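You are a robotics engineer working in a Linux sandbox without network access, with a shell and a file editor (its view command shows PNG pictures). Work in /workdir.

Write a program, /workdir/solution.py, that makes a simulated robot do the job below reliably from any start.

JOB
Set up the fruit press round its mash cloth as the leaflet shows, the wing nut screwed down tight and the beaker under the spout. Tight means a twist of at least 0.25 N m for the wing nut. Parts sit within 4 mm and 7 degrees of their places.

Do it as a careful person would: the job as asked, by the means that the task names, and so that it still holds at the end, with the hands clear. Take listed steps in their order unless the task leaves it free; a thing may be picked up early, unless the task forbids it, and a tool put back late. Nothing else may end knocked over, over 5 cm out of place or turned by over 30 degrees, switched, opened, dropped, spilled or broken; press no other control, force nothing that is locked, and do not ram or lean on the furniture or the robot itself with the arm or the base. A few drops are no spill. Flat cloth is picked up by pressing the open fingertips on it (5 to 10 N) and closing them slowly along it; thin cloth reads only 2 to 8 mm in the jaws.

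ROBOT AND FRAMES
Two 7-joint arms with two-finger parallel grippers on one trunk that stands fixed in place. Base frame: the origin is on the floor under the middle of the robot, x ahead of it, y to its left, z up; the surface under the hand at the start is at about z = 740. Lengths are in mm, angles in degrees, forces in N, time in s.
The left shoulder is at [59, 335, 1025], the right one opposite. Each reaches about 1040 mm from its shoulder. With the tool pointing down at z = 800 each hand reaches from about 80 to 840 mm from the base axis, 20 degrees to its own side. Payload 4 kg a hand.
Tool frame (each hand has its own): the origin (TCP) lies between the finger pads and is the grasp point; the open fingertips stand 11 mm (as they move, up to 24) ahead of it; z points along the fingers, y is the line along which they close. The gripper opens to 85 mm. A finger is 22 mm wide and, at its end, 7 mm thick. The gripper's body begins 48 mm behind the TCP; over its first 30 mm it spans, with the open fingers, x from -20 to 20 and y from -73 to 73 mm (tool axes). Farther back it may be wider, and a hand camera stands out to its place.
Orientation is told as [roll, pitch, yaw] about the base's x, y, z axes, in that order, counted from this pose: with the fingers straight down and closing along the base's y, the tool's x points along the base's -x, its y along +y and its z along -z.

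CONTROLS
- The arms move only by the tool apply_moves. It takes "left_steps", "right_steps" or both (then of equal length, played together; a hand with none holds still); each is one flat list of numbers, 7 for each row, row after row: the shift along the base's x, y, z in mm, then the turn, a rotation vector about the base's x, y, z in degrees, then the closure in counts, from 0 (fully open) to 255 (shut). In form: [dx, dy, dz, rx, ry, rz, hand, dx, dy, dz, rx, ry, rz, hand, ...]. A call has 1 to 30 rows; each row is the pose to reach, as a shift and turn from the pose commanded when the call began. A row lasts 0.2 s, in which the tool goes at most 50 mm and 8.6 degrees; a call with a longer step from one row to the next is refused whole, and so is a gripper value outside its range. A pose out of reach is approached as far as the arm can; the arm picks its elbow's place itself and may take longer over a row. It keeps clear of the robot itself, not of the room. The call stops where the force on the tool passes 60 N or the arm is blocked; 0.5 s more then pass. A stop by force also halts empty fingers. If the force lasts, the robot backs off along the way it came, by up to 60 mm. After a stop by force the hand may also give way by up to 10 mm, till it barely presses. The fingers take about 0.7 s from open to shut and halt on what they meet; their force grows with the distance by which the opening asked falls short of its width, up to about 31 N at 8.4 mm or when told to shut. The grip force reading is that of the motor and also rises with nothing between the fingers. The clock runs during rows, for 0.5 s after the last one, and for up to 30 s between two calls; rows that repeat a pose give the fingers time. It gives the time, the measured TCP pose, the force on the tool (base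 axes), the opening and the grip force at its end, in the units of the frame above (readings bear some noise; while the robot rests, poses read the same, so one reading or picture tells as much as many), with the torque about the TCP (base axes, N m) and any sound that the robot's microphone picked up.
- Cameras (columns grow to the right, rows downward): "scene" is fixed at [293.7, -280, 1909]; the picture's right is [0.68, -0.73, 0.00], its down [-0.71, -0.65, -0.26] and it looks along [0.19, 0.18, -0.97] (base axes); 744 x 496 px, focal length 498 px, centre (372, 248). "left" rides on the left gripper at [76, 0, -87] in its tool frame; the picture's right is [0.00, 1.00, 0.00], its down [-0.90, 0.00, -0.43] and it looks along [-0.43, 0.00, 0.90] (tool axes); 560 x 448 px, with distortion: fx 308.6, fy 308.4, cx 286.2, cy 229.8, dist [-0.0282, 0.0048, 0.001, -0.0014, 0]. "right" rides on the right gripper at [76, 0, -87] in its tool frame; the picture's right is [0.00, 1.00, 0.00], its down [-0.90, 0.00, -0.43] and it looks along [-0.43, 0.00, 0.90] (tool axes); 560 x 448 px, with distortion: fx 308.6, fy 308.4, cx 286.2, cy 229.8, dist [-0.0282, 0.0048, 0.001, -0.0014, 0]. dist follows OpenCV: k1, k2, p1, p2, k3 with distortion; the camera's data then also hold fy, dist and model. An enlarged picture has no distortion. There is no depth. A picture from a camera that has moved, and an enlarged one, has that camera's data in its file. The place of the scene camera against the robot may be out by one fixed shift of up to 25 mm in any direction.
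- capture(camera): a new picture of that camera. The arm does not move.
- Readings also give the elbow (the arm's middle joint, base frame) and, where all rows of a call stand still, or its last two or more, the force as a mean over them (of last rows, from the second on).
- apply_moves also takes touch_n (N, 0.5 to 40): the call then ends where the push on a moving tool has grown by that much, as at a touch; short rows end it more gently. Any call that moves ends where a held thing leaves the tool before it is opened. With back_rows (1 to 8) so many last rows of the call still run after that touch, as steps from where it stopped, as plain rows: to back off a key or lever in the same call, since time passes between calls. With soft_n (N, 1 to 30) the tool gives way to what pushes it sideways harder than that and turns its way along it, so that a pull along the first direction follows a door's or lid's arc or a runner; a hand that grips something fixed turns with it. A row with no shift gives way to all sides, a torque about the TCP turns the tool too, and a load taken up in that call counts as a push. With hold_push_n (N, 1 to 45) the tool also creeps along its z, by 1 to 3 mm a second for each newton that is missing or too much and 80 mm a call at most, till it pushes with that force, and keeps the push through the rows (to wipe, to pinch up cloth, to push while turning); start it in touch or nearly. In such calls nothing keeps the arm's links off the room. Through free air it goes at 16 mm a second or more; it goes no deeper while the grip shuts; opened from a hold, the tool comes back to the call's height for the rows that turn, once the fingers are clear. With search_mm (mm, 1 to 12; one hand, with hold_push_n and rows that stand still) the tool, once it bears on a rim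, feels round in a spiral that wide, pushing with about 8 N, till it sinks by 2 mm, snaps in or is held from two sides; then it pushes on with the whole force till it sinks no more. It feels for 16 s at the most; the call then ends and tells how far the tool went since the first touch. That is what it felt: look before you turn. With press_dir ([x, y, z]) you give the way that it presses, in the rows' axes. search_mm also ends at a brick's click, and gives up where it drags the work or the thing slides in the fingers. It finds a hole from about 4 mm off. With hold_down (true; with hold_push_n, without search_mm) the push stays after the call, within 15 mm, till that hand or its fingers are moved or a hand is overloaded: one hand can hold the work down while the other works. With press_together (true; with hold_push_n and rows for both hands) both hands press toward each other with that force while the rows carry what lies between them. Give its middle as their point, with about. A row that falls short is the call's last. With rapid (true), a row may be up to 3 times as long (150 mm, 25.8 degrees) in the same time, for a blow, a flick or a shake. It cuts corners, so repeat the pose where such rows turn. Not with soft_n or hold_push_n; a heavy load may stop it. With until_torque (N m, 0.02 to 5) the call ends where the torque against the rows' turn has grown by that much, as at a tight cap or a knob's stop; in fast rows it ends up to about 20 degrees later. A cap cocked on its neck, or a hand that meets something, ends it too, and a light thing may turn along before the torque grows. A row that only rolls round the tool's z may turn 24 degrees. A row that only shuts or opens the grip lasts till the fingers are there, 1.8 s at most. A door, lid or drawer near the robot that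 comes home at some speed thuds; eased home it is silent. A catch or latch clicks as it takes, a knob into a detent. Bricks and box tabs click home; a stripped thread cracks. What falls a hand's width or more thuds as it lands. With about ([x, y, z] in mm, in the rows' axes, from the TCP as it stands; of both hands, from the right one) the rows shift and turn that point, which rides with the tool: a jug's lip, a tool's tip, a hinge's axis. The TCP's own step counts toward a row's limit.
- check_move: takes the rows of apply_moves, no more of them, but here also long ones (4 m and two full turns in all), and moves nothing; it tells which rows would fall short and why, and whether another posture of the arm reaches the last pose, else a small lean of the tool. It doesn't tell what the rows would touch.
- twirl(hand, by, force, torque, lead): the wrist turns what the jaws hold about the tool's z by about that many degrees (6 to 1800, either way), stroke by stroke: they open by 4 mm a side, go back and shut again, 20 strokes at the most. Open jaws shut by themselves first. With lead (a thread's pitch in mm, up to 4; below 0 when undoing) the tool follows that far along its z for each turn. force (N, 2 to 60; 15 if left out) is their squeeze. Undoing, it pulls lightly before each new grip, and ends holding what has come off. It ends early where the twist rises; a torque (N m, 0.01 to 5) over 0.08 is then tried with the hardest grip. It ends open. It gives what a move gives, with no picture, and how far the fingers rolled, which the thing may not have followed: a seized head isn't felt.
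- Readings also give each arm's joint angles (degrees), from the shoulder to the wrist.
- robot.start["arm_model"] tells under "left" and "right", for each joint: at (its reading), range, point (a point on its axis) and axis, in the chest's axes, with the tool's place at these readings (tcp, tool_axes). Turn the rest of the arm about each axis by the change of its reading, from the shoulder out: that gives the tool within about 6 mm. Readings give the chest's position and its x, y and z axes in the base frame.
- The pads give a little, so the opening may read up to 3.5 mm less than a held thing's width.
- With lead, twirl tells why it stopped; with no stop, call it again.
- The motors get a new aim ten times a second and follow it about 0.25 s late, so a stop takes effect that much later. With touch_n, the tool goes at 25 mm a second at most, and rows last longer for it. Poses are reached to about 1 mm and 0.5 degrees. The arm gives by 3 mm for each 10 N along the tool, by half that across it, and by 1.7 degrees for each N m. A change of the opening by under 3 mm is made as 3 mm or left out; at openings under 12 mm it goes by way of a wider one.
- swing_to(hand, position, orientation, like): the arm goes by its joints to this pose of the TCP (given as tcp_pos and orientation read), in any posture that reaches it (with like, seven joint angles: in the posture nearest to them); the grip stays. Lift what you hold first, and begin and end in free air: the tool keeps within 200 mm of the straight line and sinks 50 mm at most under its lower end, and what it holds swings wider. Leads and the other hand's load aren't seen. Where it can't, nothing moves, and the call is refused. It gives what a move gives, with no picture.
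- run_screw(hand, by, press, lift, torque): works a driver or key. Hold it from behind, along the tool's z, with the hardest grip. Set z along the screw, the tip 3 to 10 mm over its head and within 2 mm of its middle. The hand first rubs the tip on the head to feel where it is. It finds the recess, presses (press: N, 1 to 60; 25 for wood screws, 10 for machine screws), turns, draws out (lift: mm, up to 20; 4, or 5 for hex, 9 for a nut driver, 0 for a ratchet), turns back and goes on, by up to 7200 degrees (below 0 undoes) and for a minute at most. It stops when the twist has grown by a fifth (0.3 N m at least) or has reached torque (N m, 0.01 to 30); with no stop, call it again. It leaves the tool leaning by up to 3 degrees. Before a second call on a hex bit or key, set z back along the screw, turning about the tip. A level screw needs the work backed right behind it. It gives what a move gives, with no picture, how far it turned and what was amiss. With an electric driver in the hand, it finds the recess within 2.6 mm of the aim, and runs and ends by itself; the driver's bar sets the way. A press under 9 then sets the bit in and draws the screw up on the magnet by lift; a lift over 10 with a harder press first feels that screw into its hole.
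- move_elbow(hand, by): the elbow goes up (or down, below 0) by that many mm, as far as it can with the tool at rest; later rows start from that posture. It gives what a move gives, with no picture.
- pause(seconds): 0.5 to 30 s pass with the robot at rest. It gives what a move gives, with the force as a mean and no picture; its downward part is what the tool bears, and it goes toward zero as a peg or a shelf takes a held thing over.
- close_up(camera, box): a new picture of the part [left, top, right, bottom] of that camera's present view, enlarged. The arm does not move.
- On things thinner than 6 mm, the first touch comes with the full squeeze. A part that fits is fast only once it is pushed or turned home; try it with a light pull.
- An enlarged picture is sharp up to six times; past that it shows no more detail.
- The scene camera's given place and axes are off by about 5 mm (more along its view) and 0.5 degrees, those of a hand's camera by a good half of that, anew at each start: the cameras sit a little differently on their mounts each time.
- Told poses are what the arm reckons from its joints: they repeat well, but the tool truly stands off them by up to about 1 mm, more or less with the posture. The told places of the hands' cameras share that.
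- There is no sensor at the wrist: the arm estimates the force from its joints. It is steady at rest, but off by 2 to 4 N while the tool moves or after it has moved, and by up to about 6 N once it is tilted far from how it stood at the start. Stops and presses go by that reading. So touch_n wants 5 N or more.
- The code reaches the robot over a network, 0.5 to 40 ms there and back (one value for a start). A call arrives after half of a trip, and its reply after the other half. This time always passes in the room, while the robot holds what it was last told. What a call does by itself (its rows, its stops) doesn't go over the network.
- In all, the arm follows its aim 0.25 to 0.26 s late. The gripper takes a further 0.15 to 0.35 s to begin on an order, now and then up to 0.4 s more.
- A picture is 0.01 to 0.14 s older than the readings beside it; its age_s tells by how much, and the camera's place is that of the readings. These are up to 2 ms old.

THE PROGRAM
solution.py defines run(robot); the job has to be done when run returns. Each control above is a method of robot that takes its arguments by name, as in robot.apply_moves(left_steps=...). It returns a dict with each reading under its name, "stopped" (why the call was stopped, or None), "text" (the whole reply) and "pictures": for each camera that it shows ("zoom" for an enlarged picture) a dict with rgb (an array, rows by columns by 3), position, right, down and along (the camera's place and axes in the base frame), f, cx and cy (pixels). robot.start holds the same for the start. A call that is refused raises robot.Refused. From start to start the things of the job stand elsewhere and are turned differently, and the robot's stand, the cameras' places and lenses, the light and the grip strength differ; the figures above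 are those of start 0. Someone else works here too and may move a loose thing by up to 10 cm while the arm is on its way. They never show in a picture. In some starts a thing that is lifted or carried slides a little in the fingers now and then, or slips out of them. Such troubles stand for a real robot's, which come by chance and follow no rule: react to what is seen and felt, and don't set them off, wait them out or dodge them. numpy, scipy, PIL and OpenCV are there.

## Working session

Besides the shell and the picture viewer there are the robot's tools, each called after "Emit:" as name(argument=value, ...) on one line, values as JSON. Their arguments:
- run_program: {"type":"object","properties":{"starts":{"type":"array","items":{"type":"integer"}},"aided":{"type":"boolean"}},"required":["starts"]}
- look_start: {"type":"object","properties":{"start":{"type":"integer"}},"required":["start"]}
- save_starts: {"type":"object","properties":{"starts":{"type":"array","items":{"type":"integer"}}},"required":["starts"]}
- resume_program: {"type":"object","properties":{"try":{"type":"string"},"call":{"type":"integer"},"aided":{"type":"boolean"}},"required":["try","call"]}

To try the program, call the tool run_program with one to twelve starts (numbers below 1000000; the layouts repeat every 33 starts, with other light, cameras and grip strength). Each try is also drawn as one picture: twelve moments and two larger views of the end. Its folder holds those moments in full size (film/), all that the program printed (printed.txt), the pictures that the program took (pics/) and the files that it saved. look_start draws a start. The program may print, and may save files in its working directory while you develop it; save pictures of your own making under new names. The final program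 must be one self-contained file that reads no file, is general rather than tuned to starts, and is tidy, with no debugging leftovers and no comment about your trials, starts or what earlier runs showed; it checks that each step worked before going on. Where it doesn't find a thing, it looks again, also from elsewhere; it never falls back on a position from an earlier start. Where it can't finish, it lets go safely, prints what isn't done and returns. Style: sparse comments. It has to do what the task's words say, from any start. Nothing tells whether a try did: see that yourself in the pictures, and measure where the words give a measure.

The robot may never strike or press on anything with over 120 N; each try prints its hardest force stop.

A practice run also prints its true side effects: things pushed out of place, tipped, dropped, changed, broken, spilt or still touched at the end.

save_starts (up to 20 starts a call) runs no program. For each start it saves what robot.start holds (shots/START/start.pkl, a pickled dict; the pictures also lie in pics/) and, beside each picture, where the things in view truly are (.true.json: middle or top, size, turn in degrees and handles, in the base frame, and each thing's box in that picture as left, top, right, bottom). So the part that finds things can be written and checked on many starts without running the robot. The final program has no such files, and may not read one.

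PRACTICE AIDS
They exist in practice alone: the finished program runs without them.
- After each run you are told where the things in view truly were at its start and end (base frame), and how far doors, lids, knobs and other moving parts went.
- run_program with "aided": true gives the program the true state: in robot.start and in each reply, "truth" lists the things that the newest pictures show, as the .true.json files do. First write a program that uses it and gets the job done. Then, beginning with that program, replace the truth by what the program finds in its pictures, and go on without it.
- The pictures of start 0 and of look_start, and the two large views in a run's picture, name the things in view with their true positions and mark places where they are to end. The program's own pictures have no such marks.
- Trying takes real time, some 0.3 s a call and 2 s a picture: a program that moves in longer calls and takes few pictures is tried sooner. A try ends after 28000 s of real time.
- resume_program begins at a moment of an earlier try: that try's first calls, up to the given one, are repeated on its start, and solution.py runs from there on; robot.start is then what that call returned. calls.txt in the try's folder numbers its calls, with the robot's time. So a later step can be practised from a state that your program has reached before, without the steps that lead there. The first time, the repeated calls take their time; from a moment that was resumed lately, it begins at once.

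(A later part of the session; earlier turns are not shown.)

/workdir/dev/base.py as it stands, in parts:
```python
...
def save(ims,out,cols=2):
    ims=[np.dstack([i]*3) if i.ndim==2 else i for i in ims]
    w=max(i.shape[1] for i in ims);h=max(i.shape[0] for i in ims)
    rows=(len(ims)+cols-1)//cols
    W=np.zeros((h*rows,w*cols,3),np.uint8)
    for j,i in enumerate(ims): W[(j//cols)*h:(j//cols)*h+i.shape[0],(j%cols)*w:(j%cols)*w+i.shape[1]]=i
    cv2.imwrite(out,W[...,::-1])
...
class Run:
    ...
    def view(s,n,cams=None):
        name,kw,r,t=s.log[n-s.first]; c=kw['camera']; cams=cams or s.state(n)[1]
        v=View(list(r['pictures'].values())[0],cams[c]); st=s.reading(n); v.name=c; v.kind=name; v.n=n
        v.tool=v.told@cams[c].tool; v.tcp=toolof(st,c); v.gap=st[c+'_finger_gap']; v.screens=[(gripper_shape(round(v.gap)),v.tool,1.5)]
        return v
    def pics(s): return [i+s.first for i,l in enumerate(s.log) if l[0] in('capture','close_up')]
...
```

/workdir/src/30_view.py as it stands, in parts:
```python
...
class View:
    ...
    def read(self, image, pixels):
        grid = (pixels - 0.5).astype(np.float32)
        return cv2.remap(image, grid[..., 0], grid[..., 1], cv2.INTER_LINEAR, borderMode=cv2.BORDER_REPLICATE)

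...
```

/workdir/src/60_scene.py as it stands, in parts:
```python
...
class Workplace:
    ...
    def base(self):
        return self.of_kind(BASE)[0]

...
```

```bash
cd /workdir; cat src/50_rig.py src/60_scene.py
```

```text
# ---------------------------------------------------------------- the robot's controls

TURNS_COUNT = np.array([1, 1, 1, 3, 3, 3])  # a degree weighs as much as 3 mm


class Setback(Exception):
    """Something did not go as meant; the step is begun afresh."""


class Misfit(Setback):
    """A part has been tried in its place in vain."""


class Arm:
    """One arm with its gripper and camera."""

    def __init__(self, rig, name):
        self.rig, self.name, self.side = rig, name, SIDES[name]
        self.camera = Camera()
        self.closure = 0
        self.aim = self.pose
        self.load = self.hold = self.grasp = self.grip = self.view = None
        self.parked = False

    def reading(self, what):
        return self.rig.readings[f"{self.name}_{what}"]

    @property
    def pose(self):
        pose = shift(*self.reading("tcp_pos"))
        pose[:3, :3] = Rotation.from_euler("xyz", self.reading("orientation"), degrees=True).as_matrix() @ DOWNWARD
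        return pose

    @property
    def gap(self):
        return self.reading("finger_gap")

    @property
    def holding(self):
        return self.load is not None and self.gap > self.grip.width - 3.5

    force = property(lambda self: np.array(self.reading("force")))  # dev

    @property
    def course(self):
        return to_course(self.side, self.pose, self.reading("joint angles")[6])

    def rows(self, poses):
        rows, last = [], np.zeros(3)
        for pose in poses:
            step = difference(self.aim, pose)
            other = step[3:] - 360 * unit(step[3:])
            last = min(step[3:], other, key=lambda r: np.linalg.norm(r - last))
            rows += [*step[:3], *last, self.closure]
        return {f"{self.name}_steps": [round(float(v), 3) for v in rows]}

    def play(self, poses, **options):
        """Runs through the poses, one a row; tells why it ended early, or None."""
        for first in range(0, len(poses), 30):
            chunk = poses[first:first + 30]
            reply = self.rig.call("apply_moves", **self.rows(chunk), **options)
            trouble = reply["stopped"] or ("out of reach" if "out of reach" in reply["text"] else None)
            self.aim = self.halted_on([self.aim] + list(chunk), trouble) if trouble else chunk[-1]
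            if trouble and "left the tool" in trouble and self.load is None:
                return self.play(self.still_ahead(poses[first:]), **options)
            if trouble:
                return trouble
        return None

    def still_ahead(self, poses):
        return poses[int(np.argmin([np.linalg.norm(difference(self.aim, pose) * TURNS_COUNT) for pose in poses])):]

    def feel(self, poses, force):
        """Like play, but ends at a touch; as the force reading may jump in free air, a touch has to come twice."""
        last = np.full(3, np.inf)
        while True:
            trouble = self.play(poses, touch_n=force)
            if not trouble or "as much as was asked" not in trouble or np.linalg.norm(self.pose[:3, 3] - last) < 3:
                return trouble
            last, poses = self.pose[:3, 3], self.still_ahead(poses)

    def take_bearing(self):
        """In free air the tool is on average where it was sent, so the readings correct the reckoned aim."""
        lag = difference(self.aim, self.pose)
        self.aim = moved(self.aim, lag * (0.3 if (np.abs(lag) < [1.6, 1.6, 1.6, 1, 1, 1]).all() else 0.8))

    @property
    def wound_up(self):
        _, lift, twist = self.reading("joint angles")[:3]
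        return abs(twist) > 105 or abs(twist) > 50 and lift < 3

    def lift_elbow(self):
        """The routes are planned for an elbow that is up."""
        sag = posture(self.side, self.pose)[4][2] - self.reading("elbow")[2]
        if sag > 25 and not self.wound_up:
            self.rig.call("move_elbow", hand=self.name, by=float(sag))
            note("elbow", round(sag), self.reading("joint angles"), difference(self.aim, self.pose), self.rig.readings["clock"])  # dev

    def ease_joints(self):
        """Frees an arm that has run into the ends of its joints."""
        last_joint = self.reading("joint angles")[6]
        if abs(last_joint) > 168:
            self.glide(self.aim @ turn(z=-25 * self.side * np.sign(last_joint)), 10)
        self.rig.call("move_elbow", hand=self.name, by=150.0)

    def unwind(self):
        """Swings into the plain posture for the present pose."""
        _, roll, bend, spin, _ = posture(self.side, self.pose)
        like = [-self.side * bearing(self.side, self.pose[:3, 3]), 25, 0, 85, roll, bend, spin]
        self.rig.call("swing_to", hand=self.name, position=self.reading("tcp_pos"),
                      orientation=self.reading("orientation"), like=[float(angle) for angle in like])
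        note("unwind", self.reading("joint angles"), difference(self.aim, self.pose), self.rig.readings["clock"])  # dev
        self.aim = self.pose

    def halted_on(self, poses, trouble):
        """After a stop the commanded pose lies on the line of the row in which it came."""
        row = re.search(r"row (\d+)", trouble)
        if row and 0 < int(row[1]) < len(poses):
            weights = TURNS_COUNT ** 2
            for k in range(int(row[1]), 0, -1):
                line = difference(poses[k - 1], poses[k])
                if line @ line > 0.01:
                    share = (difference(poses[k - 1], self.pose) * weights) @ line / ((line * weights) @ line)
                    aim = moved(poses[k - 1], share * line)
                    return aim if np.abs(difference(aim, self.pose)).max() < 3 else self.pose
        return self.pose

    def paced(self, courses, speed):
        """Rows through these courses that start and end gently."""
        poses = []
        for a, b in zip(courses, courses[1:]):
            fine = from_course(self.side, np.linspace(a, b, 9))
            steps = np.array([difference(p, q) for p, q in zip(fine, fine[1:])])
            count = 8 * max(np.linalg.norm(steps[:, :3], axis=1).max() / speed,
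                            np.linalg.norm(steps[:, 3:], axis=1).max() / min(8.0, speed / 3))
            pace = np.minimum(np.arange(1, np.ceil(count) + 3), np.arange(np.ceil(count) + 2, 0, -1)).clip(0, 3)
            while pace.sum() < 3 * count:
                pace = np.insert(pace, len(pace) // 2, min(3, pace.max() + 1))
            share = np.cumsum(pace) / pace.sum()
            poses += list(from_course(self.side, a + share[:, None] * (b - a)))
        return poses

    def glide(self, goal, speed, touch=None):
        """A short straight move; speed in mm a row."""
        step = difference(self.aim, goal)
        count = int(np.ceil(max(np.linalg.norm(step[:3]) / speed, np.linalg.norm(step[3:]) / 6, 1)))
        poses = [moved(self.aim, step * (i + 1) / count) for i in range(count)] + [goal]
        return self.feel(poses, touch) if touch else self.play(poses)

    def ask_gap(self, gap):
        """The opening that goes with the next rows."""
        self.closure = int(np.clip(round((OPEN - gap) / 0.334), 0, 255))

    def set_gap(self, gap):
        self.ask_gap(gap)
        return self.play([self.aim] * 2)

    def look(self, at=None, radius=0.0):
        """A picture of the hand's camera; enlarged round a ball if one is given."""
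        if at is None:
            picture = self.rig.robot.capture(camera=self.name)["pictures"][self.name]
        else:
            whole = self.view
            size = np.clip(2 * radius * whole.scale(at), 120, whole.height) * np.array([1.25, 1])
            corner = np.clip(whole.project(at) - size / 2, 0, [whole.width, whole.height] - size)
            box = [int(v) for v in np.r_[corner, corner + size]]
            picture = self.rig.robot.close_up(camera=self.name, box=box)["pictures"]["zoom"]
        view = View(picture, self.camera)
        self.camera.tool_offsets.append(inverse(view.told) @ self.pose)
        view.tool = view.told @ self.camera.tool
        view.screens.append((gripper_shape(round(self.gap)), view.tool, 1.5))
        if at is None:
            self.view = view
        return view


class Rig:
    def __init__(self, robot):
        self.robot = robot
        self.readings = robot.start
        self.arms = [Arm(self, name) for name in SIDES]

    def call(self, control, **arguments):
        try:
            self.readings = getattr(self.robot, control)(**arguments)
        except self.robot.Refused as refusal:
            raise Setback(f"{control} was refused: {refusal}") from refusal
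        return self.readings


# ---------------------------------------------------------------- getting about and knowing where things are

STEADY = np.array([2.0, 2.0, 0.3, 0.06, 0.06, 0.5])
SEATED = np.array([2.0, 2.0, 2.0, 3.0, 3.0, 3.0])
LEVEL = np.array([2.0, 2.0, 0.2, 0.2, 0.2, 3.0])


class Workplace:
    """The two arms and what is known of the things on the table."""

    def __init__(self, robot):
        self.rig = Rig(robot)
        self.arms = {arm.side: arm for arm in self.rig.arms}
        self.things = [Thing(UNSEEN, shift(z=TABLE))]
        self.rng = np.random.default_rng(0)
        self.focus = None

    def of_kind(self, kind):
        return [thing for thing in self.things if thing.kind is kind]

    @property
    def base(self):
        return self.of_kind(BASE)[0]

    @property
    def assembly(self):
        return [thing for thing in self.things if thing.kind is BASE or thing.place]

    @property
    def solid_things(self):
        return [thing for thing in self.things if thing.kind is not UNSEEN]

    def on_press(self, thing):
        x, y, _ = apply(inverse(self.base.pose) @ thing.pose, thing.shape.middle)
        return abs(x) < 115 and -165 < y < 110

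    def free_slots(self):
        slots = [holder.pose @ shift(x, 0, 30.3) for holder in self.of_kind(HOLDER) for x in (-32, 32)]
        return [slot for slot in slots if not any(alike(STAPLE, slot, other.pose) for other in self.of_kind(STAPLE))]

    def park(self, arm):
        if not arm.parked:
            self.go(arm, tool_pose((400, 570 * arm.side, 1080), 140 * arm.side))
            arm.parked = True
        if arm.wound_up:
            arm.unwind()

    def travel(self, arm, pose):
        self.park(self.arms[-arm.side])
        if arm.wound_up:
            self.park(arm)
        self.go(arm, pose)

    def go(self, arm, pose):
        balls = hand_balls(arm.gap, arm.load and arm.load.shape, arm.hold)
        obstacles = [thing for thing in self.things if thing is not arm.load]
        route = plan_route(arm.side, arm.course, to_course(arm.side, pose), balls, obstacles, self.rng)
        if route is None:
            raise Setback("no clear way for the arm")
        arm.parked = False
        trouble = arm.play(arm.paced(route, 32 if arm.load else 45) + [pose])
        note(f"    go {arm.name} {arm.reading('joint angles')} {self.rig.readings['clock']}")  # dev
        if trouble == "out of reach":
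            arm.ease_joints()
        if trouble:
            raise Setback(f"the arm was stopped: {trouble}")
        arm.lift_elbow()
        arm.take_bearing()

    def viewpoints(self, arm, target, distance, spin=180.0, slant=0.0):
        """Poses from which the hand can look at the target, those nearest this spin and slant first."""
        angles = np.array(list(itertools.product(range(0, 360, 15), range(45, 140, 9))))
        poses = np.array([viewpoint(target, distance, *pair) for pair in angles])
        strains = strain(arm.side, poses)
        spins = 180 - arm.side * posture(arm.side, poses)[3]
        costs = np.abs(spins - spin) / 50 + np.abs(np.abs(angles[:, 1] - 90) - slant) / 15 + strains ** 2
        order = [k for k in np.argsort(costs) if strains[k] < 0.85 and arm.side * poses[k, 1, 3] > -330][:40]
        if not order:
            return []
        balls = hand_balls(OPEN, arm.load and arm.load.shape, arm.hold)
        gaps = clearance(arm.side, poses[order], balls, [thing for thing in self.things if thing is not arm.load])
        return poses[order][gaps >= ROOMY - 1]

    def look_at(self, arm, target, distance, spin=180.0, slant=0.0):
        """A list with a view of the target, empty if the arm cannot get one."""
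        for pose in self.viewpoints(arm, np.asarray(target, float), distance, spin, slant)[:3]:
            try:
                self.travel(arm, pose)
                return [arm.look()]
            except Setback:
                arm.aim = arm.pose
        return []

    def table_views(self, variant=0):
        views = []
        for arm in self.arms.values():
            for x, y, spin in ((470, 440, 180), (750, 400, 130), (790, 110, 200), (470, 130, 250)):
                spin = 180 + arm.side * wrap(spin - 180 + 110 * variant, 280)
                views += self.look_at(arm, (x, arm.side * y, TABLE), 450, spin, 12 * (variant % 3))
        for view in views:
            view.learn_cast()
        return views

    def base_views(self, arms):
        return [view for arm in arms for spin in (100, 0, -100)
                for view in self.look_at(arm, self.base.pose[:3, 3] + 110 * UP, 330, 180 + arm.side * spin, 25)]

    def missing(self, kind):
        return kind.count - len(self.of_kind(kind))

    def colours_of(self, views, thing):
        screens = [other for other in self.solid_things if not (thing.kind is STAPLE and other.kind is HOLDER)]
        return colour_fit(views, thing.kind, thing.pose, screens_of(screens, thing))

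    def find_loose(self, views):
        for kind in LOOSE:
            self.things += find(views, kind, self.missing(kind), self.solid_things)
        for staple in (Thing(STAPLE, slot) for slot in self.free_slots()):
            if self.missing(STAPLE) and self.colours_of(views, staple)[0] > 0.15:
                self.things.append(staple)

    def refresh(self, views):
        """Forgets the loose things that these views show to be gone, and finds those that are missing."""
        for thing in list(self.things):
            if thing.kind in (STAPLE, *LOOSE) and not self.on_press(thing) and self.colours_of(views, thing)[1] > 0.5:
                fit = 1.0 if thing.kind is STAPLE else settle(views, thing, screens_of(self.things, thing))
                if fit * self.colours_of(views, thing)[0] < 0.7 * thing.kind.least_score:
                    note(f"gone: {thing.kind.name} {thing.pose[:3, 3]} e{fit:.2f} c{self.colours_of(views, thing)}")  # dev
                    self.things.remove(thing)
        self.find_loose(views)

    def check_assembly(self, views, but=None):
        """Lets the map follow any shift of the press over the table that these views show."""
        parts = [thing for thing in self.assembly if thing is not but]
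        frame = self.base.pose @ shift(z=CLOTH_TOP)
        motion, fit = refine(views, parts, STEADY, screens_of([t for t in self.things if t not in parts]), frame, 2.5)
        step = difference(frame, motion @ frame)
        note(f"  assembly {step} e{fit:.2f}")  # dev
        if fit < 0.25:
            raise Setback("the press is not where it was")
        level = moved(frame, step * [1, 1, 0, 0, 0, 1]) @ inverse(frame)
        for thing in parts:
            thing.pose = level @ thing.pose

    def find_press(self, views):
        """Follows the press even if it has been moved a long way."""
        found, screens = Thing(BASE, self.base.pose), screens_of(self.assembly, self.base)
        fit = settle(views, found, screens)
        if fit < 0.45:
            far = Thing(BASE, self.base.pose)
            sweep_table(views, far, screens, 110, 36, 5.0)
            found = far if settle(views, far, [], reach=6) > fit else found
        motion = found.pose @ inverse(self.base.pose)
        for thing in self.assembly:
            thing.pose = motion @ thing.pose
        self.check_assembly(views)

    def inspect(self, views, thing, place):
        """Fits a part that should be in this place to the views; tells whether it is there."""
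        screens, meant, options = screens_of(self.things, thing), thing.pose, []
        for thing.pose, spread, doubt in ((meant, LEVEL, 0), (meant, SEATED, 0.1 / len(views) ** 2)):
            options.append((settle(views, thing, screens, spread, 2.5) - doubt, thing.pose))
        fit, thing.pose = max(options, key=lambda option: option[0])
        distance, angle = misfit(place, inverse(self.base.pose) @ thing.pose)
        sketch(views, self.assembly + [thing], "verify")  # dev
        note(f"VERIFY {place.name} {distance:.1f} mm {angle:.1f} deg e{options[0][0]:.2f}/{options[1][0]:.2f}")  # dev
        return fit > 0.35 and distance < 3.2 and angle < 5.5

    def look_again(self, arm, near, everywhere):
        views = [view for spin in (130, 230) for view in self.look_at(arm, np.r_[near[:2], TABLE], 380, spin, 10)]
        self.refresh(views)
        for variant in range(3):
            if any(self.missing(kind) for kind in (STAPLE, *LOOSE)) or everywhere and variant == 0:
                self.refresh(self.table_views(variant))

    def find_rest(self, views):
        if self.missing(LEAFLET):
            self.things += find_leaflet(views, self.solid_things)
        self.find_loose(views)

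    def survey(self):
        """Finds everything and learns how the hand cameras sit."""
        views = []
        for variant in range(3):
            views += self.table_views(variant)
            self.things += find(views, BASE, 1, [])
            if not self.missing(BASE):
                break
        else:
            raise Setback("the press base is not in sight")
        views += self.base_views(self.rig.arms[::-1])
        calibrate(views, [self.base])
        self.find_rest(views)
        calibrate(views, [thing for thing in self.solid_things if thing.kind not in (LEAFLET, STAPLE)])
        for variant in range(3):
            if any(self.missing(kind) for kind in (LEAFLET, STAPLE, *LOOSE)):
                self.find_rest(self.table_views(variant) if variant else views)
        self.things = self.solid_things
        for arm in self.arms.values():  # dev
            note(arm.name, difference(np.eye(4), arm.camera.mount))  # dev
        for thing in self.things:  # dev
            note(thing.kind.name, thing.pose[:3, 3].round(1), round(heading(thing.pose), 1), round(tilt(thing.pose), 2))  # dev
```

```bash
cd /workdir; cat src/75_nut.py src/80_job.py; cat dev/rec.py dev/e3.py dev/mk.sh dev/base.py
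```

```text
# ---------------------------------------------------------------- screwing the nut down

SPANNER_GAP = 48.0
LAST_ROLL = 105.0
TIGHT = 0.7  # N m, with room for the error of the reading
ON_SPINDLE = np.array([0.4, 0.4, 5.0, 0.3, 0.3, 8.0])


class Spanner:
    """The half-open fingers astride the nut's hub: rolled about the tool's axis, they push on both wings."""

    def __init__(self, side, axis, lean):
        self.side, self.lean = side, lean
        self.lift = 40 + 0.6 * lean
        self.level = tool_pose(axis + (NUT_SEAT + 12) * UP, bearing(side, axis) + 180, lean)
        self.level = self.level @ shift(z=6 - fingertip(SPANNER_GAP))
        worst = strain(side, np.array([self.pose(0), self.pose(0, True)])).max()
        self.cost = (lean / 20) ** 2 + 2 * worst ** 2 + 10 * max(worst - 0.9, 0)

    def pose(self, roll, lifted=False):
        return raised(self.level @ turn(z=roll), self.lift * lifted)

    def rolls(self, start, end, step, lifted=False):
        return [self.pose(roll, lifted) for roll in np.linspace(start, end, int(abs(end - start) / step) + 2)]

    def meets_wings(self, nut):
        """The roll, early in the wrist's range, at which the fingers come to the wings."""
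        return wrap(heading(self.level) - heading(nut.pose) + 57 + 10, 180) - 10


class Fitter(Handler):
    def locate_nut(self, arm, nut):
        """Fits the nut's turn and height on the spindle to a fresh view; tells the height."""
        views = [arm.look()]
        self.check_assembly(views, nut)
        screens, foot = screens_of(self.things, nut), self.base.pose
        poses = [foot @ shift(z=NUT_SEAT + z) @ turn(z=yaw) for z in (0, 4, 8, 12) for yaw in range(0, 180, 5)]
        nut.pose = sweep(views, nut.shape, poses, np.eye(3)[:2], 0, 1.5, screens)
        fit = settle(views, nut, screens, ON_SPINDLE, 2.0)
        sketch(views, self.assembly + [nut], "nut")  # dev
        note(f"  nut at {(inverse(foot) @ nut.pose)[:3, 3]} yaw {heading(nut.pose):.0f} e{fit:.2f}")  # dev
        if fit < 0.3:
            raise Setback("the wing nut is not on the spindle")
        return nut.pose[2, 3] - TABLE

    def choose_spanner(self):
        return min((Spanner(side, self.base.pose[:3, 3], lean) for side in self.arms for lean in range(0, 29, 2)),
                   key=lambda spanner: spanner.cost + 0.2 * self.arms[spanner.side].parked)

    def stroke(self, arm, spanner, start, stride, twists):
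        """One stroke from above the nut and back; tells whether the nut is tight, and the roll reached."""
        if arm.glide(spanner.pose(start), 5, touch=8):
            arm.glide(spanner.pose(start, True), 8)
            raise Setback("the fingers landed on the wing nut")
        roll, wary, twist = start, 0, 0.0
        while roll < LAST_ROLL - 3 and twist < TIGHT:
            goal = roll + 5 if wary else min(roll + stride, LAST_ROLL)
            rolls = spanner.rolls(roll, goal, 8 + stride / 18)
            stopped = arm.play(rolls[-1:]) if wary else arm.play(rolls, until_torque=0.5)
            if stopped and "torque grew" not in stopped:
                raise Setback(f"the hand was stopped at the wing nut: {stopped}")
            roll = (roll + goal) / 2 + heading(inverse(spanner.pose((roll + goal) / 2)) @ arm.aim)
            twists.append(arm.reading("wrist_torque")[2])
            twist = twists[-1] - np.median(twists)
            wary = 6 if stopped or twist > 0.3 else max(wary - 1, 0)
            if wary:  # dev
                note(f"   roll {roll:.0f} {(stopped or '')[:18]} twist {twist:.2f} F {arm.force} gap {arm.gap} lag {difference(arm.aim, arm.pose)}")  # dev
        note(f"  stroke {start:.0f}..{roll:.0f} {np.array(twists[-9:])} {self.rig.readings['clock']}")  # dev
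        tight = twist >= TIGHT
        back = spanner.rolls(roll, roll - (45 if tight else 25), 7)
        if arm.play(back + [raised(back[-1], spanner.lift * share) for share in (0.2, 0.6, 1, 1)]):
            raise Setback("the hand was caught at the wing nut")
        return tight, roll

    def screw_down(self, nut):
        """Turns the nut until it is tight, or no longer comes down; tells whether it is tight."""
        spanner = self.choose_spanner()
        arm = self.arms[spanner.side]
        self.focus = arm, nut.pose[:3, 3]
        note(f"=== screw {arm.name} lean {spanner.lean} cost {spanner.cost:.2f}")  # dev
        arm.ask_gap(SPANNER_GAP)
        self.travel(arm, spanner.pose(spanner.meets_wings(nut) - 35, True))
        height, twists = self.locate_nut(arm, nut), [0.0]
        spanner = Spanner(arm.side, self.base.pose[:3, 3], spanner.lean)
        start = spanner.meets_wings(nut) - 35
        arm.glide(spanner.pose(start, True), 8)
        for count in range(24):
            near_seat = height - count % 4 < NUT_SEAT + 3.5
            tight, roll = self.stroke(arm, spanner, start, 24 if near_seat else 220, twists)
            if tight or count % 4 == 3:
                before, height = height, self.locate_nut(arm, nut)
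                if tight or height > before - 1.5:
                    return tight and height < NUT_SEAT + 4
            start = roll - 215
            if arm.play(spanner.rolls(roll - 25, start, 22, True)):
                raise Setback("the hand was stopped over the wing nut")
        return False
# ---------------------------------------------------------------- the job

MOST_SETBACKS = 14
MOST_SETBACKS = 6  # dev


class Job(Fitter):
    def __init__(self, robot):
        super().__init__(robot)
        self.tight = False

    def open_places(self, step):
        return [place for place in step if not any(thing.place is place for thing in self.things)]

    def choose(self, places):
        """The next move toward these places, such that the step's other place is also served well."""
        kind = places[0].kind
        parts = [thing for thing in self.of_kind(kind) if not thing.place]
        if not parts:
            raise Setback(f"no {places[0].name} is in sight")
        for thing in filter(self.on_press, parts):
            parts, places = [thing], [self.nearest_place(thing, places)]
        sides = {side: 0.2 * arm.parked for side, arm in self.arms.items()}
        spots = {place: place.spots(self.base.pose) for place in places}
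        moves = {(thing, place): choose_way(thing, spots[place], self.things, sides)
                 for thing in parts for place in places}
        costs = {pair: move.cost if move else 9.0 for pair, move in moves.items()}
        pairs = min((list(zip(chosen, order)) for chosen in itertools.permutations(parts, min(len(parts), len(places)))
                     for order in itertools.permutations(places)), key=lambda pairs: sum(costs[pair] for pair in pairs))
        thing, place = min(pairs, key=costs.get)
        move = moves[thing, place]
        bound = move.cost - 1.5 if move else np.inf
        if kind is STAPLE:
            for placed in filter(self.on_press, self.of_kind(STAPLE)):
                move = choose_way(placed, spots[place], self.things, sides, bound) or move
        elif bound > 2:
            move = choose_detour(thing, spots[place], self.things, sides, bound) or move
        if move is None:
            raise Setback(f"the {place.name} cannot be brought to its place")
        return move

    def nearest_place(self, thing, places):
        return min(places, key=lambda place: sum(misfit(place, inverse(self.base.pose) @ thing.pose)))

    def serve(self, places):
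        """Moves one part and sees how it sits."""
        move = self.choose(places)
        arm, thing, place = self.arms[move.side], move.thing, move.spot.place
        note(f"=== {place.name if place else 'detour ' + thing.kind.name} {arm.name} cost {move.cost:.1f} width {move.grip.width} lean {180 - tilt(move.source @ move.grip.pose):.0f} clock {self.rig.readings['clock']}")  # dev
        self.carry_out(move)
        if place:
            views = self.pictures(arm, thing)
            self.check_assembly(views)
            if not self.inspect(views, thing, place):
                raise Setback(f"the {place.name} does not seem to sit right")
            thing.place = place

    def review_press(self, arm):
        """Looks at the press from several sides and settles which of the latest parts are in their places."""
        views = self.base_views([arm]) or self.base_views([self.arms[-arm.side]])
        self.find_press(views)
        begun = [step for step in STEPS if len(self.open_places(step)) < len(step)]
        for thing in self.things:
            if begun and thing.place in begun[-1] and not self.inspect(views, thing, thing.place):
                thing.place = None
        for thing in self.things:
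            places = [place for place in self.next_places() if place.kind is thing.kind]
            if places and not thing.place and self.on_press(thing):
                place = self.nearest_place(thing, places)
                thing.place = place if self.inspect(views, thing, place) else None
        self.refresh(views)

    def next_places(self):
        return next(filter(None, map(self.open_places, STEPS)), [])

    def recover(self, thoroughly):
        """Empties the hands and brings the map up to date."""
        for arm in self.arms.values():
            if not arm.parked:
                self.back_off(arm)
            if arm.load:
                self.set_down(arm)
        arm, near = self.focus
        self.review_press(arm)
        self.look_again(arm, near, thoroughly)

    def advance(self):
        """Does the next thing that is due; tells whether there was any."""
        nuts = [thing for thing in self.of_kind(NUT) if thing.place]
        mark("step")  # dev
        if nuts and not self.tight:
            self.tight = self.screw_down(nuts[0])
            if not self.tight:
                if nuts[0].pose[2, 3] > TABLE + NUT_SEAT + 9.5:
                    nuts[0].place = None
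                    self.serve(self.next_places())
                raise Setback("the wing nut has not come down tight")
        elif self.next_places():
            self.serve(self.next_places())
        else:
            return False
        return True

    def work(self):
        self.focus = self.rig.arms[0], self.base.pose[:3, 3]
        in_a_row = 0
        for _ in range(MOST_SETBACKS):
            try:
                if in_a_row:
                    mark("recover")  # dev
                    self.recover(in_a_row > 1)
                while self.advance():
                    in_a_row = 0
                return
            except Setback as setback:
                in_a_row += 1
                print(f"Setback: {setback}")
                note(f"SETBACK {setback}")  # dev

    def finish(self):
        """Lets go of anything still held, takes the hands away and tells what is not done."""
        for arm in self.arms.values():
            try:
                if not arm.parked:
                    self.back_off(arm)
                if arm.load:
                    self.set_down(arm)
                self.park(arm)
            except Setback as setback:
                print(f"Setback: {setback}")
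        undone = [place.name for step in STEPS for place in self.open_places(step)]
        undone += [] if self.tight else ["tightening the wing nut"]
        print("Not done: " + ", ".join(undone) if undone else "The fruit press is set up.")


def run(robot):
    job = Job(robot)
    try:
        job.survey()
        job.work()
    except Setback as setback:
        print(f"Setback: {setback}")
    job.finish()
import pickle, time, traceback, os, base64, zlib, sys
class Recorder:
    def __init__(s, robot):
        s._r=robot; s.start=robot.start; s.Refused=robot.Refused; s.log=[('start',{},robot.start,0)]; s.t0=time.time(); s.n=0
    def __getattr__(s, name):
        def f(**kw):
            s.n+=1
            try: r=getattr(s._r,name)(**kw)
            except s.Refused as e:
                s.log.append((name,kw,('refused',str(e)),time.time()-s.t0)); raise
            s.log.append((name,kw,r,time.time()-s.t0)); return r
        return f
    def dump(s): pickle.dump(s.log,open('log.pkl','wb'))
KINDS={k.name:k for k in (BASE,LEAFLET,BASKET,HOLDER,BOARD,BLOCK,PLATE,BEAKER,NUT,STAPLE,UNSEEN)}
PLACES=[p for st in STEPS for p in st]
DEV={'job':None,'marks':{},'rec':None}
def state_of(job):
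    T=job.things
    arms={a.name:dict(closure=a.closure,aim=a.aim,hold=a.hold,grasp=a.grasp,parked=a.parked,load=T.index(a.load) if a.load in T else None,
        grip=a.grip and (a.grip.pose,a.grip.width,a.grip.cost),camera=dict(a.camera.__dict__)) for a in job.rig.arms}
    return pickle.dumps(dict(things=[(t.kind.name,t.pose,PLACES.index(t.place) if t.place else None) for t in T],arms=arms,readings={k:v for k,v in job.rig.readings.items() if k!='pictures'}))
def restore(job,blob):
    st=pickle.loads(blob); job.things=[]
    for n,T,p in st['things']:
        t=Thing(KINDS[n],T); t.place=None if p is None else PLACES[p]; job.things.append(t)
    job.rig.readings=st['readings']
    for a in job.rig.arms:
        d=dict(st['arms'][a.name]); a.camera.__dict__.update(d.pop('camera')); l=d.pop('load'); g=d.pop('grip')
        a.__dict__.update(d); a.load=None if l is None else job.things[l]; a.grip=g and Grip(*g)
def _note(*a):
    with open('notes.txt','a') as f: print(f"[{DEV['rec'].n}]",*a,file=f)
def _mark(name):
    if DEV['job'] is not None:
        DEV['marks'][DEV['rec'].n]=(name,state_of(DEV['job'])); _note('MARK',name)
def _sketch(views,things,name):
    for j,v in enumerate(views):
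        s=1.5; im=cv2.resize(v.rgb,None,fx=s,fy=s,interpolation=cv2.INTER_CUBIC)
        for k,t in enumerate(things):
            idx=v.visible(t.shape,t.pose,screens_of(things,t))
            for q in v.project(apply(t.pose,t.shape.points[idx]))*s-0.5:
                cv2.circle(im,(int(q[0]*16),int(q[1]*16)),12,(255,255,0) if k==len(things)-1 else (0,255,255),-1,cv2.LINE_AA,4)
        cv2.imwrite(f"sk_{DEV['rec'].n:03d}_{name}{j}.jpg",im[...,::-1],[1,88])
def recorded(fn):
    def run(robot):
        global note,mark,sketch
        r=DEV['rec']=Recorder(robot); r.n=globals().get('FIRST_CALL',0); note,mark,sketch=_note,_mark,_sketch
        init=Workplace.__init__
        def spy(self,robot):
            if 'STATE' in globals(): robot.start=dict(pickle.loads(zlib.decompress(base64.b64decode(STATE)))['readings'])
            init(self,robot); DEV['job']=self
            if 'STATE' in globals(): restore(self,zlib.decompress(base64.b64decode(STATE)))
        Workplace.__init__=spy
        try: fn(r)
        except Exception: traceback.print_exc(file=sys.stdout); _note(traceback.format_exc())
        finally:
            r.dump(); pickle.dump(DEV['marks'],open('marks.pkl','wb')); print('calls',r.n,'real time',round(time.time()-r.t0),'cpu',round(time.process_time()))
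    return run
def exp(robot):
    job=Job(robot)
    if 'STATE' not in globals(): job.survey()
    job.work(); job.finish()
run=recorded(exp)
#!/bin/bash
# usage: mk.sh experiment.py  -> solution.py
cd /workdir; cat src/*.py dev/rec.py "$@" > solution.py
import sys,pickle,json,glob,time
for f in sorted(glob.glob('/workdir/src/*.py')): exec(compile(open(f).read(),f,'exec'))
np.set_printoptions(suppress=True,linewidth=200,precision=2)
sys.path.insert(0,'/workdir/dev')
from truth import truth
NAMES={'press base':('base',(0,27.5)),'basket half':('basket',(-32.5,0)),'half board':('board',(-27.5,0)),'notched block':('block',(0,0)),'pressure plate':('plate',(0,0)),'juice beaker':('beaker',(0,0)),'wing nut':('nut',(0,0)),'staple block':('holder',(0,0)),'locking staple':('staple',(0,0))}
def tpose(t):
    n,o=NAMES[t['name']]
    return n,shift(*t['centre'][:2],t['foot_top_z'][0]+(22 if n=='staple' else 0))@turn(z=t['yaw'])@shift(*o)
def tposes(k): return [tpose(t) for t in truth(k) if t['name'] in NAMES]
def save(ims,out,cols=2):
    ims=[np.dstack([i]*3) if i.ndim==2 else i for i in ims]
    w=max(i.shape[1] for i in ims);h=max(i.shape[0] for i in ims)
    rows=(len(ims)+cols-1)//cols
    W=np.zeros((h*rows,w*cols,3),np.uint8)
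    for j,i in enumerate(ims): W[(j//cols)*h:(j//cols)*h+i.shape[0],(j%cols)*w:(j%cols)*w+i.shape[1]]=i
    cv2.imwrite(out,W[...,::-1])
def overlay(v,items,col=(0,255,255),s=1,im=None):
    if im is None: im=cv2.resize(v.rgb,None,fx=s,fy=s,interpolation=cv2.INTER_CUBIC)
    for sh,T in items:
        idx=v.visible(sh,T)
        for q in v.project(apply(T,sh.points[idx]))*s-0.5:
            cv2.circle(im,(int(q[0]*16),int(q[1]*16)),10,col,-1,cv2.LINE_AA,4)
    return im
def toolof(st,c):
    T=shift(*st[c+'_tcp_pos']); T[:3,:3]=Rotation.from_euler('xyz',st[c+'_orientation'],degrees=True).as_matrix()@DOWNWARD; return T
def start_views(k):
    st=pickle.load(open(f'/workdir/shots/{k}/start.pkl','rb')); V=[]
    for c in ('left','right'):
        v=View(st['pictures'][c],Camera()); v.tool=toolof(st,c); v.screens=[(gripper_shape(85),v.tool,3.)]; v.learn_cast(); V.append(v)
    return V

KK=dict(base=BASE,basket=BASKET,board=BOARD,block=BLOCK,plate=PLATE,beaker=BEAKER,nut=NUT,holder=HOLDER,staple=STAPLE)

def load_views(run,cams=None):
    L=pickle.load(open(run+'/log.pkl','rb')); V=[]; st=L[0][2]; cams=cams or {c:Camera() for c in('left','right','scene')}
    for n,kw,r,t in L[1:]:
        if isinstance(r,tuple): continue
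        if 'clock' in r: st=r
        if n in('capture','close_up'):
            c=kw['camera']; v=View(list(r['pictures'].values())[0],cams[c]); v.kind=n; v.name=c
            if c!='scene':
                v.tool=toolof(st,c); v.gap=st[c+'_finger_gap']; v.screens=[(gripper_shape(round(v.gap)),v.tool,3.)]
            V.append(v)
    return V

KINDS={k.name:k for k in (BASE,LEAFLET,BASKET,HOLDER,BOARD,BLOCK,PLATE,BEAKER,NUT,STAPLE,UNSEEN)}
PLACES=[p for st in STEPS for p in st]
def rundir(r): return sorted(glob.glob(f'/workdir/runs/{r}*'))[0]
class Run:
    def __init__(s,r):
        s.dir=rundir(r); s.log=pickle.load(open(s.dir+'/log.pkl','rb')); s.marks=pickle.load(open(s.dir+'/marks.pkl','rb'))
        src=open(s.dir+'/solution.py').read(); s.first=int(src.split('FIRST_CALL=')[1].split()[0]) if '\nFIRST_CALL=' in src else 0
    def state(s,n):
        m=max([k for k in s.marks if k<=n] or [min(s.marks)]); st=pickle.loads(s.marks[m][1]); things=[]
        for name,T,p in st['things']:
            t=Thing(KINDS[name],T); t.place=None if p is None else PLACES[p]; things.append(t)
        cams={}
        for a,d in st['arms'].items():
            cams[a]=Camera(); cams[a].__dict__.update(d['camera'])
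        return things,cams,st['arms']
    def reading(s,n):
        for name,kw,r,t in s.log[:n-s.first+1][::-1]:
            if not isinstance(r,tuple) and 'left_tcp_pos' in r: return r
    def view(s,n,cams=None):
        name,kw,r,t=s.log[n-s.first]; c=kw['camera']; cams=cams or s.state(n)[1]
        v=View(list(r['pictures'].values())[0],cams[c]); st=s.reading(n); v.name=c; v.kind=name; v.n=n
        v.tool=v.told@cams[c].tool; v.tcp=toolof(st,c); v.gap=st[c+'_finger_gap']; v.screens=[(gripper_shape(round(v.gap)),v.tool,1.5)]
        return v
    def pics(s): return [i+s.first for i,l in enumerate(s.log) if l[0] in('capture','close_up')]
def draw(v,things,s=2,box=None):
    im=cv2.resize(v.rgb,None,fx=s,fy=s,interpolation=cv2.INTER_CUBIC)
    for k,t in enumerate(things):
        idx=v.visible(t.shape,t.pose,screens_of(things,t))
        for q in v.project(apply(t.pose,t.shape.points[idx]))*s-0.5:
            cv2.circle(im,(int(q[0]*16),int(q[1]*16)),14,(255,255,0) if k==len(things)-1 else (0,255,255),-1,cv2.LINE_AA,4)
    if box is not None: im=im[int(box[1]*s):int(box[3]*s),int(box[0]*s):int(box[2]*s)]
    return im
```

```bash
cd /workdir; for s in 1 11 16; do echo "== $s"; grep -E "===|hold|SETBACK" runs/023_start$s/notes.txt | cut -c1-150 | tail -n 22; done
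```

```text
== 1
[44]   hold [ 0.17  0.05 -0.3   0.19  0.1   0.29] e0.59/0.58/0.56 gap 7.7 f [-0.4 -2.2  0.9]
[47]   hold [ 0.15 -0.17 -0.1   0.02 -0.01  0.44] e0.61/0.58/0.55 gap 7.7 f [-0.4 -0.7  0.4]
[51] === basket half left cost 2.8 width 7 lean 40 clock 121.7
[60]   hold [-0.07 -0.42 -0.03 -0.78 -0.04  0.49] e0.69/0.67/0.64 gap 7.7 f [ 1.2 -0.3 -0.5]
[63]   hold [-0.   -0.41 -0.07 -0.87 -0.15  0.36] e0.75/0.73/0.70 gap 7.7 f [ 1.8 -0.8 -2.7]
[66]   hold [ 0.07 -0.46 -0.12 -0.88 -0.2   0.37] e0.68/0.66/0.62 gap 7.7 f [ 0.5 -0.6 -1.7]
[70] === staple right cost 2.2 width 6 lean 16 clock 156.3
[81]   hold [-0.55 -0.02  1.56  0.01 -1.27 -0.01] e0.64/0.66/0.58 gap 6.1 f [ 0.1  1.7 -1.7]
[81] SETBACK, trying again: the staple cannot be put there as it is held
[81] SETBACK, trying again: the staple cannot be put there as it is held
[81] SETBACK the staple cannot be put there as it is held
[84]   hold [-0.69 -0.01  2.    0.   -1.41 -0.01] e0.60/0.66/0.64 gap 6.1 f [ 0.1  1.8 -1.7]
[87]   hold [-9.12  0.08  5.48  0.32 12.04 -0.11] e0.63/0.67/0.68 gap 6.1 f [-1.1  3.7 -0.1]
[160] === staple right cost 2.0 width 30 lean 16 clock 320.3
[170]   hold [ 0.43  0.    0.2  -0.09 -0.26  0.04] e0.66/0.64/0.53 gap 30.1 f [-2.3  0.  -1.8]
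[173]   hold [-0.79  0.01  3.38  0.01  0.53  0.04] e0.66/0.66/0.38 gap 30.1 f [ 0.4 -0.2 -1.3]
[176]   hold [-0.61 -0.02  3.4  -0.   -0.05  0.04] e0.69/0.68/0.42 gap 30.1 f [ 0.7  1.5 -0.2]
[181] SETBACK no staple is in sight
[250] SETBACK no staple is in sight
[316] SETBACK no staple is in sight
[384] SETBACK no staple is in sight
[450] SETBACK no staple is in sight
== 11
[365] === screw right lean 2 cost 0.02
[375] SETBACK the hand was stopped at the wing nut: out of reach
[409] === screw right lean 2 cost 0.02
[476] === beaker right cost 3.4 width 7 lean 24 clock 902.7
[485]   hold [-1.75  1.61 -0.4   0.91  1.04 -0.78] e0.81/0.81/0.55 gap 7.6 f [ 1.3  1.3 -1.1]
[487]   hold [  1.75  -0.76   5.11  -0.   -30.99   0.23] e0.32/0.29/0.56 gap 7.6 f [-0.7 -0.1 -1.7]
[487] SETBACK, trying again: the beaker has shifted in the fingers
[490]   hold [  1.75  -0.73   5.13   0.13 -30.97   0.32] e0.64/0.62/0.56 gap 7.6 f [ 0.1 -1.  -4. ]
[495] SETBACK, trying again: the beaker met something on its way in
[497]   hold [  1.78  -0.73   5.13   0.12 -31.04   0.31] e0.64/0.62/0.56 gap 7.6 f [ 2.4 -0.1 -2.2]
[502] SETBACK the beaker met something on its way in
[504]   hold [  1.78  -0.73   5.14   0.12 -31.05   0.32] e0.64/0.62/0.56 gap 7.6 f [ 1.6 -2.2 -4.7]
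[508]   hold [  1.79  -0.78   5.2   -0.01 -30.99   0.34] e0.52/0.50/0.47 gap 7.6 f [1.9 1.5 2.1]
[510]   hold [  1.79  -0.77   5.2    0.02 -30.97   0.35] e0.55/0.53/0.50 gap 7.6 f [1.3 1.  2.9]
[542] === beaker right cost 2.8 width 7 lean 8 clock 1022.0
[550]   hold [-0.52  0.5  -0.04  0.7   0.29 -0.21] e0.83/0.81/0.78 gap 6.3 f [-0.3 -1.9 -2.1]
[550] SETBACK, trying again: no clear way for the arm
[550] SETBACK, trying again: no clear way for the arm
[550] SETBACK no clear way for the arm
[552]   hold [-0.54  0.49 -0.06  0.69  0.31 -0.22] e0.83/0.81/0.79 gap 6.3 f [-0.3 -1.8 -2.2]
[555]   hold [-0.58  0.49  0.02  0.7   0.38 -0.23] e0.82/0.80/0.78 gap 6.3 f [-0.2 -0.5 -1.9]
[557]   hold [-0.58  0.49 -0.03  0.68  0.4  -0.23] e0.82/0.80/0.78 gap 6.3 f [-0.5  0.  -1.8]
== 16
[269] === upper block right cost 1.3 width 14 lean 4 clock 522.7
[277]   hold [ 0.3   0.3  -0.2   0.04 -0.11  0.08] e0.80/0.78/0.75 gap 13.9 f [-0.1  0.5 -1.2]
[279]   hold [ 0.38  0.2  -0.21  0.   -0.19  0.17] e0.69/0.68/0.66 gap 13.9 f [0.6 1.  0.6]
[281]   hold [ 0.38  0.27 -0.14  0.01 -0.15  0.15] e0.73/0.72/0.68 gap 13.9 f [ 0.4 -0.3  0.3]
[285] === pressure plate right cost 0.4 width 30 lean 8 clock 550.9
[293]   hold [ 0.37  0.15  0.19 -0.32 -0.43 -0.05] e0.70/0.69/0.65 gap 29.9 f [ 1.6  0.6 -2.2]
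[295]   hold [ 0.24  0.24  0.19 -0.35 -0.23 -0.03] e0.75/0.74/0.71 gap 29.9 f [ 0.7 -0.2 -3.2]
[297]   hold [ 0.23  0.18  0.21 -0.34 -0.24 -0.05] e0.75/0.75/0.71 gap 29.9 f [-0.9 -0.5 -2. ]
[301] === wing nut right cost 0.3 width 27.2 lean 8 clock 580.4
[309]   hold [-0.03  0.38  0.    0.04  0.18 -0.14] e0.69/0.69/0.63 gap 26.4 f [ 0.6  0.4 -1.1]
[311]   hold [-0.09  0.41  0.02  0.05  0.42 -0.17] e0.66/0.66/0.62 gap 26.4 f [0.1 0.3 0.1]
[313]   hold [-0.08  0.42  0.01  0.07  0.37 -0.14] e0.63/0.63/0.58 gap 26.4 f [0.  1.9 0. ]
[320] === screw right lean 8 cost 0.22
[330] SETBACK the hand was stopped at the wing nut: out of reach
[347] === wing nut right cost 0.2 width 27.2 lean 16 clock 664.5
[357] SETBACK the wing nut did not come up
[386] === screw right lean 8 cost 0.22
[396] SETBACK the hand was stopped at the wing nut: out of reach
[431] === screw right lean 8 cost 0.22
[441] SETBACK the hand was stopped at the wing nut: out of reach
[476] === screw right lean 8 cost 0.22
[486] SETBACK the hand was stopped at the wing nut: out of reach
```

```bash
cd /workdir; for s in 3 4 9; do echo "== $s"; grep -E "===|SETBACK" runs/023_start$s/notes.txt | cut -c1-120 | tail -n 26; done
```

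```text
== 3
== 4
[71] === basket half left cost 0.7 width 7 lean 24 clock 179.6
[90] === basket half left cost 1.0 width 7 lean 24 clock 220.4
[107] === staple right cost 0.9 width 30 lean 16 clock 247.0
[129] === staple left cost 1.8 width 30 lean 24 clock 276.9
[151] === half board left cost 1.3 width 14 lean 8 clock 309.6
[168] === half board left cost 2.7 width 14 lean 8 clock 341.7
[186] === lower block left cost 0.8 width 14 lean 4 clock 373.5
[202] === lower block left cost 1.4 width 14 lean 16 clock 403.9
[219] === upper block left cost 1.1 width 14 lean 16 clock 436.0
[236] === upper block right cost 1.2 width 14 lean 16 clock 467.4
[253] === pressure plate right cost 1.3 width 30 lean 24 clock 496.6
[270] SETBACK no wing nut is in sight
[338] SETBACK no wing nut is in sight
[404] SETBACK no wing nut is in sight
[470] SETBACK no wing nut is in sight
[536] SETBACK no wing nut is in sight
[602] SETBACK no wing nut is in sight
== 9
[32] === basket half left cost 0.5 width 7 lean 24 clock 56.5
[49] === basket half left cost 0.9 width 7 lean 24 clock 111.8
[67] === staple right cost 1.0 width 30 lean 16 clock 142.6
[89] === staple left cost 2.9 width 30 lean 24 clock 172.9
[111] === staple right cost 1.0 width 30 lean 16 clock 203.6
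[133] === half board right cost 1.8 width 14 lean 16 clock 234.7
[150] === half board left cost 2.0 width 14 lean 8 clock 264.5
[169] === lower block left cost 1.4 width 14 lean 24 clock 302.6
[186] === lower block right cost 3.6 width 14 lean 40 clock 341.5
[203] === upper block left cost 1.1 width 14 lean 12 clock 378.0
[220] === upper block right cost 1.9 width 14 lean 20 clock 412.9
[242] === pressure plate right cost 1.4 width 30 lean 24 clock 448.5
[259] === wing nut right cost 0.9 width 27.2 lean 24 clock 483.4
[279] === screw left lean 20 cost 1.16
[290] SETBACK the hand was stopped at the wing nut: out of reach
[305] === screw left lean 20 cost 1.16
[315] SETBACK the hand was stopped at the wing nut: out of reach
[349] === screw left lean 20 cost 1.17
[360] SETBACK the hand was stopped at the wing nut: out of reach
[395] === screw left lean 20 cost 1.17
[406] SETBACK the hand was stopped at the wing nut: out of reach
[440] === screw left lean 20 cost 1.17
[451] SETBACK the hand was stopped at the wing nut: out of reach
[485] === screw left lean 20 cost 1.16
[522] === beaker right cost 0.9 width 50 lean 24 clock 999.1
```

```bash
cd /workdir; cat dev/truth.py | head -30; python - <<'E'
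import pickle,glob
for d in sorted(glob.glob('runs/*')):
    try: L=pickle.load(open(d+'/log.pkl','rb'))
    except Exception as e: print(d,'nolog'); continue
    print(d,len(L),sum(1 for l in L if isinstance(l[2],dict) and 'truth' in l[2]))
E
python -c "
import json;d=json.load(open('/workdir/shots/0/pics/000_scene.true.json'));print(json.dumps(d)[:1500])"
```

```text
import json,glob
def truth(k):
    seen={}
    for f in sorted(glob.glob(f'/workdir/shots/{k}/pics/*.true.json')):
        for t in json.load(open(f))['things']:
            seen[(t['name'],tuple(t['centre']))]=t
    return list(seen.values())
if __name__=='__main__':
    ab={'press base':'P','basket half':'K','locking staple':'s','half board':'H','notched block':'b','pressure plate':'pl','juice beaker':'J','wing nut':'N','staple block':'SB'}
    for k in range(20):
        T=truth(k)
        print(k,' '.join(f"{ab.get(t['name'],t['name'])}({t['centre'][0]:.0f},{t['centre'][1]:.0f},{t['yaw']:.0f}{'' if not t['tilt'] else ' T%d'%t['tilt']})" for t in sorted(T,key=lambda t:t['name']) if t['name']!='locking staple'))
runs/002_start0 nolog
runs/003_start0 nolog
runs/004_start0 nolog
runs/005_start0 19 0
runs/006_start0 nolog
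runs/007_start0 13 0
runs/008_start2 70 0
runs/009_start1 34 0
runs/009_start10 32 0
runs/009_start11 32 0
runs/009_start2 32 0
runs/010_start2 71 0
runs/011_start2 84 0
runs/012_start2 16 0
runs/013_start2 77 0
runs/014_start2 114 0
runs/015_start2 100 0
runs/016_start2 52 0
runs/017_start2 14 0
runs/018_start2 67 0
runs/019_start2 81 0
runs/020_start0 563 0
runs/020_start1 391 0
runs/020_start11 348 0
runs/020_start16 1412 0
runs/021_start16 24 0
runs/022_start16 415 0
runs/023_start1 453 0
runs/023_start11 563 0
runs/023_start16 490 0
runs/023_start3 56 0
runs/023_start4 605 0
runs/023_start9 544 0
{"time_s": 0.0, "things": [{"name": "press base", "centre": [626.0, -43.0, 863.0], "size": [230.0, 275.0, 246.0], "yaw": -88.0, "tilt": 0, "foot_top_z": [740.0, 986.0], "box": [319, 142, 463, 241]}, {"name": "basket half", "centre": [565.0, 147.0, 786.0], "size": [62.0, 168.0, 92.0], "yaw": -82.0, "tilt": 0, "foot_top_z": [740.0, 832.0], "box": [283, 131, 333, 196]}, {"name": "locking staple", "centre": [561.0, -223.0, 767.0], "size": [30.0, 6.0, 38.0], "yaw": -107.0, "tilt": 0, "foot_top_z": [748.0, 786.0]}, {"name": "basket half", "centre": [635.0, 293.0, 786.0], "size": [62.0, 168.0, 92.0], "yaw": 71.0, "tilt": 0, "foot_top_z": [740.0, 832.0], "box": [263, 93, 328, 143]}, {"name": "locking staple", "centre": [542.0, -285.0, 767.0], "size": [30.0, 6.0, 38.0], "yaw": -107.0, "tilt": 0, "foot_top_z": [748.0, 786.0], "box": [441, 292, 451, 305]}, {"name": "half board", "centre": [402.0, 99.0, 753.0], "size": [54.0, 110.0, 26.0], "yaw": -171.0, "tilt": 0, "foot_top_z": [740.0, 766.0], "box": [269, 215, 310, 250]}, {"name": "half board", "centre": [433.0, 345.0, 753.0], "size": [54.0, 110.0, 26.0], "yaw": -169.0, "tilt": 0, "foot_top_z": [740.0, 766.0], "box": [208, 144, 249,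 177]}, {"name": "notched block", "centre": [399.0, -41.0, 750.0], "size": [80.0, 14.0, 20.0], "yaw": 79.0, "tilt": 0, "foot_top_z": [740.0, 760.0], "box": [313, 260, 336, 288]}, {"name": "notched block", "centre": [452.0, -412.0, 750.0], "size": [80.0, 14.0, 20.0], "yaw": -135.0, "tilt": 0, "foot_top_z": [7
```

```bash
cd /workdir; cat > /tmp/t1.py <<'E'
exec(open('/workdir/dev/base.py').read())
R=Run('023_start11')
print([n for n in R.pics() if 478<n<512])
ims=[cv2.resize(R.view(n).rgb[130:448,100:460],None,fx=1.6,fy=1.6) for n in (485,487,490,504)]
save(ims,'/tmp/a.png',2)
E
python /tmp/t1.py
```

```text
[479, 485, 487, 490, 497, 504, 508, 510]
```

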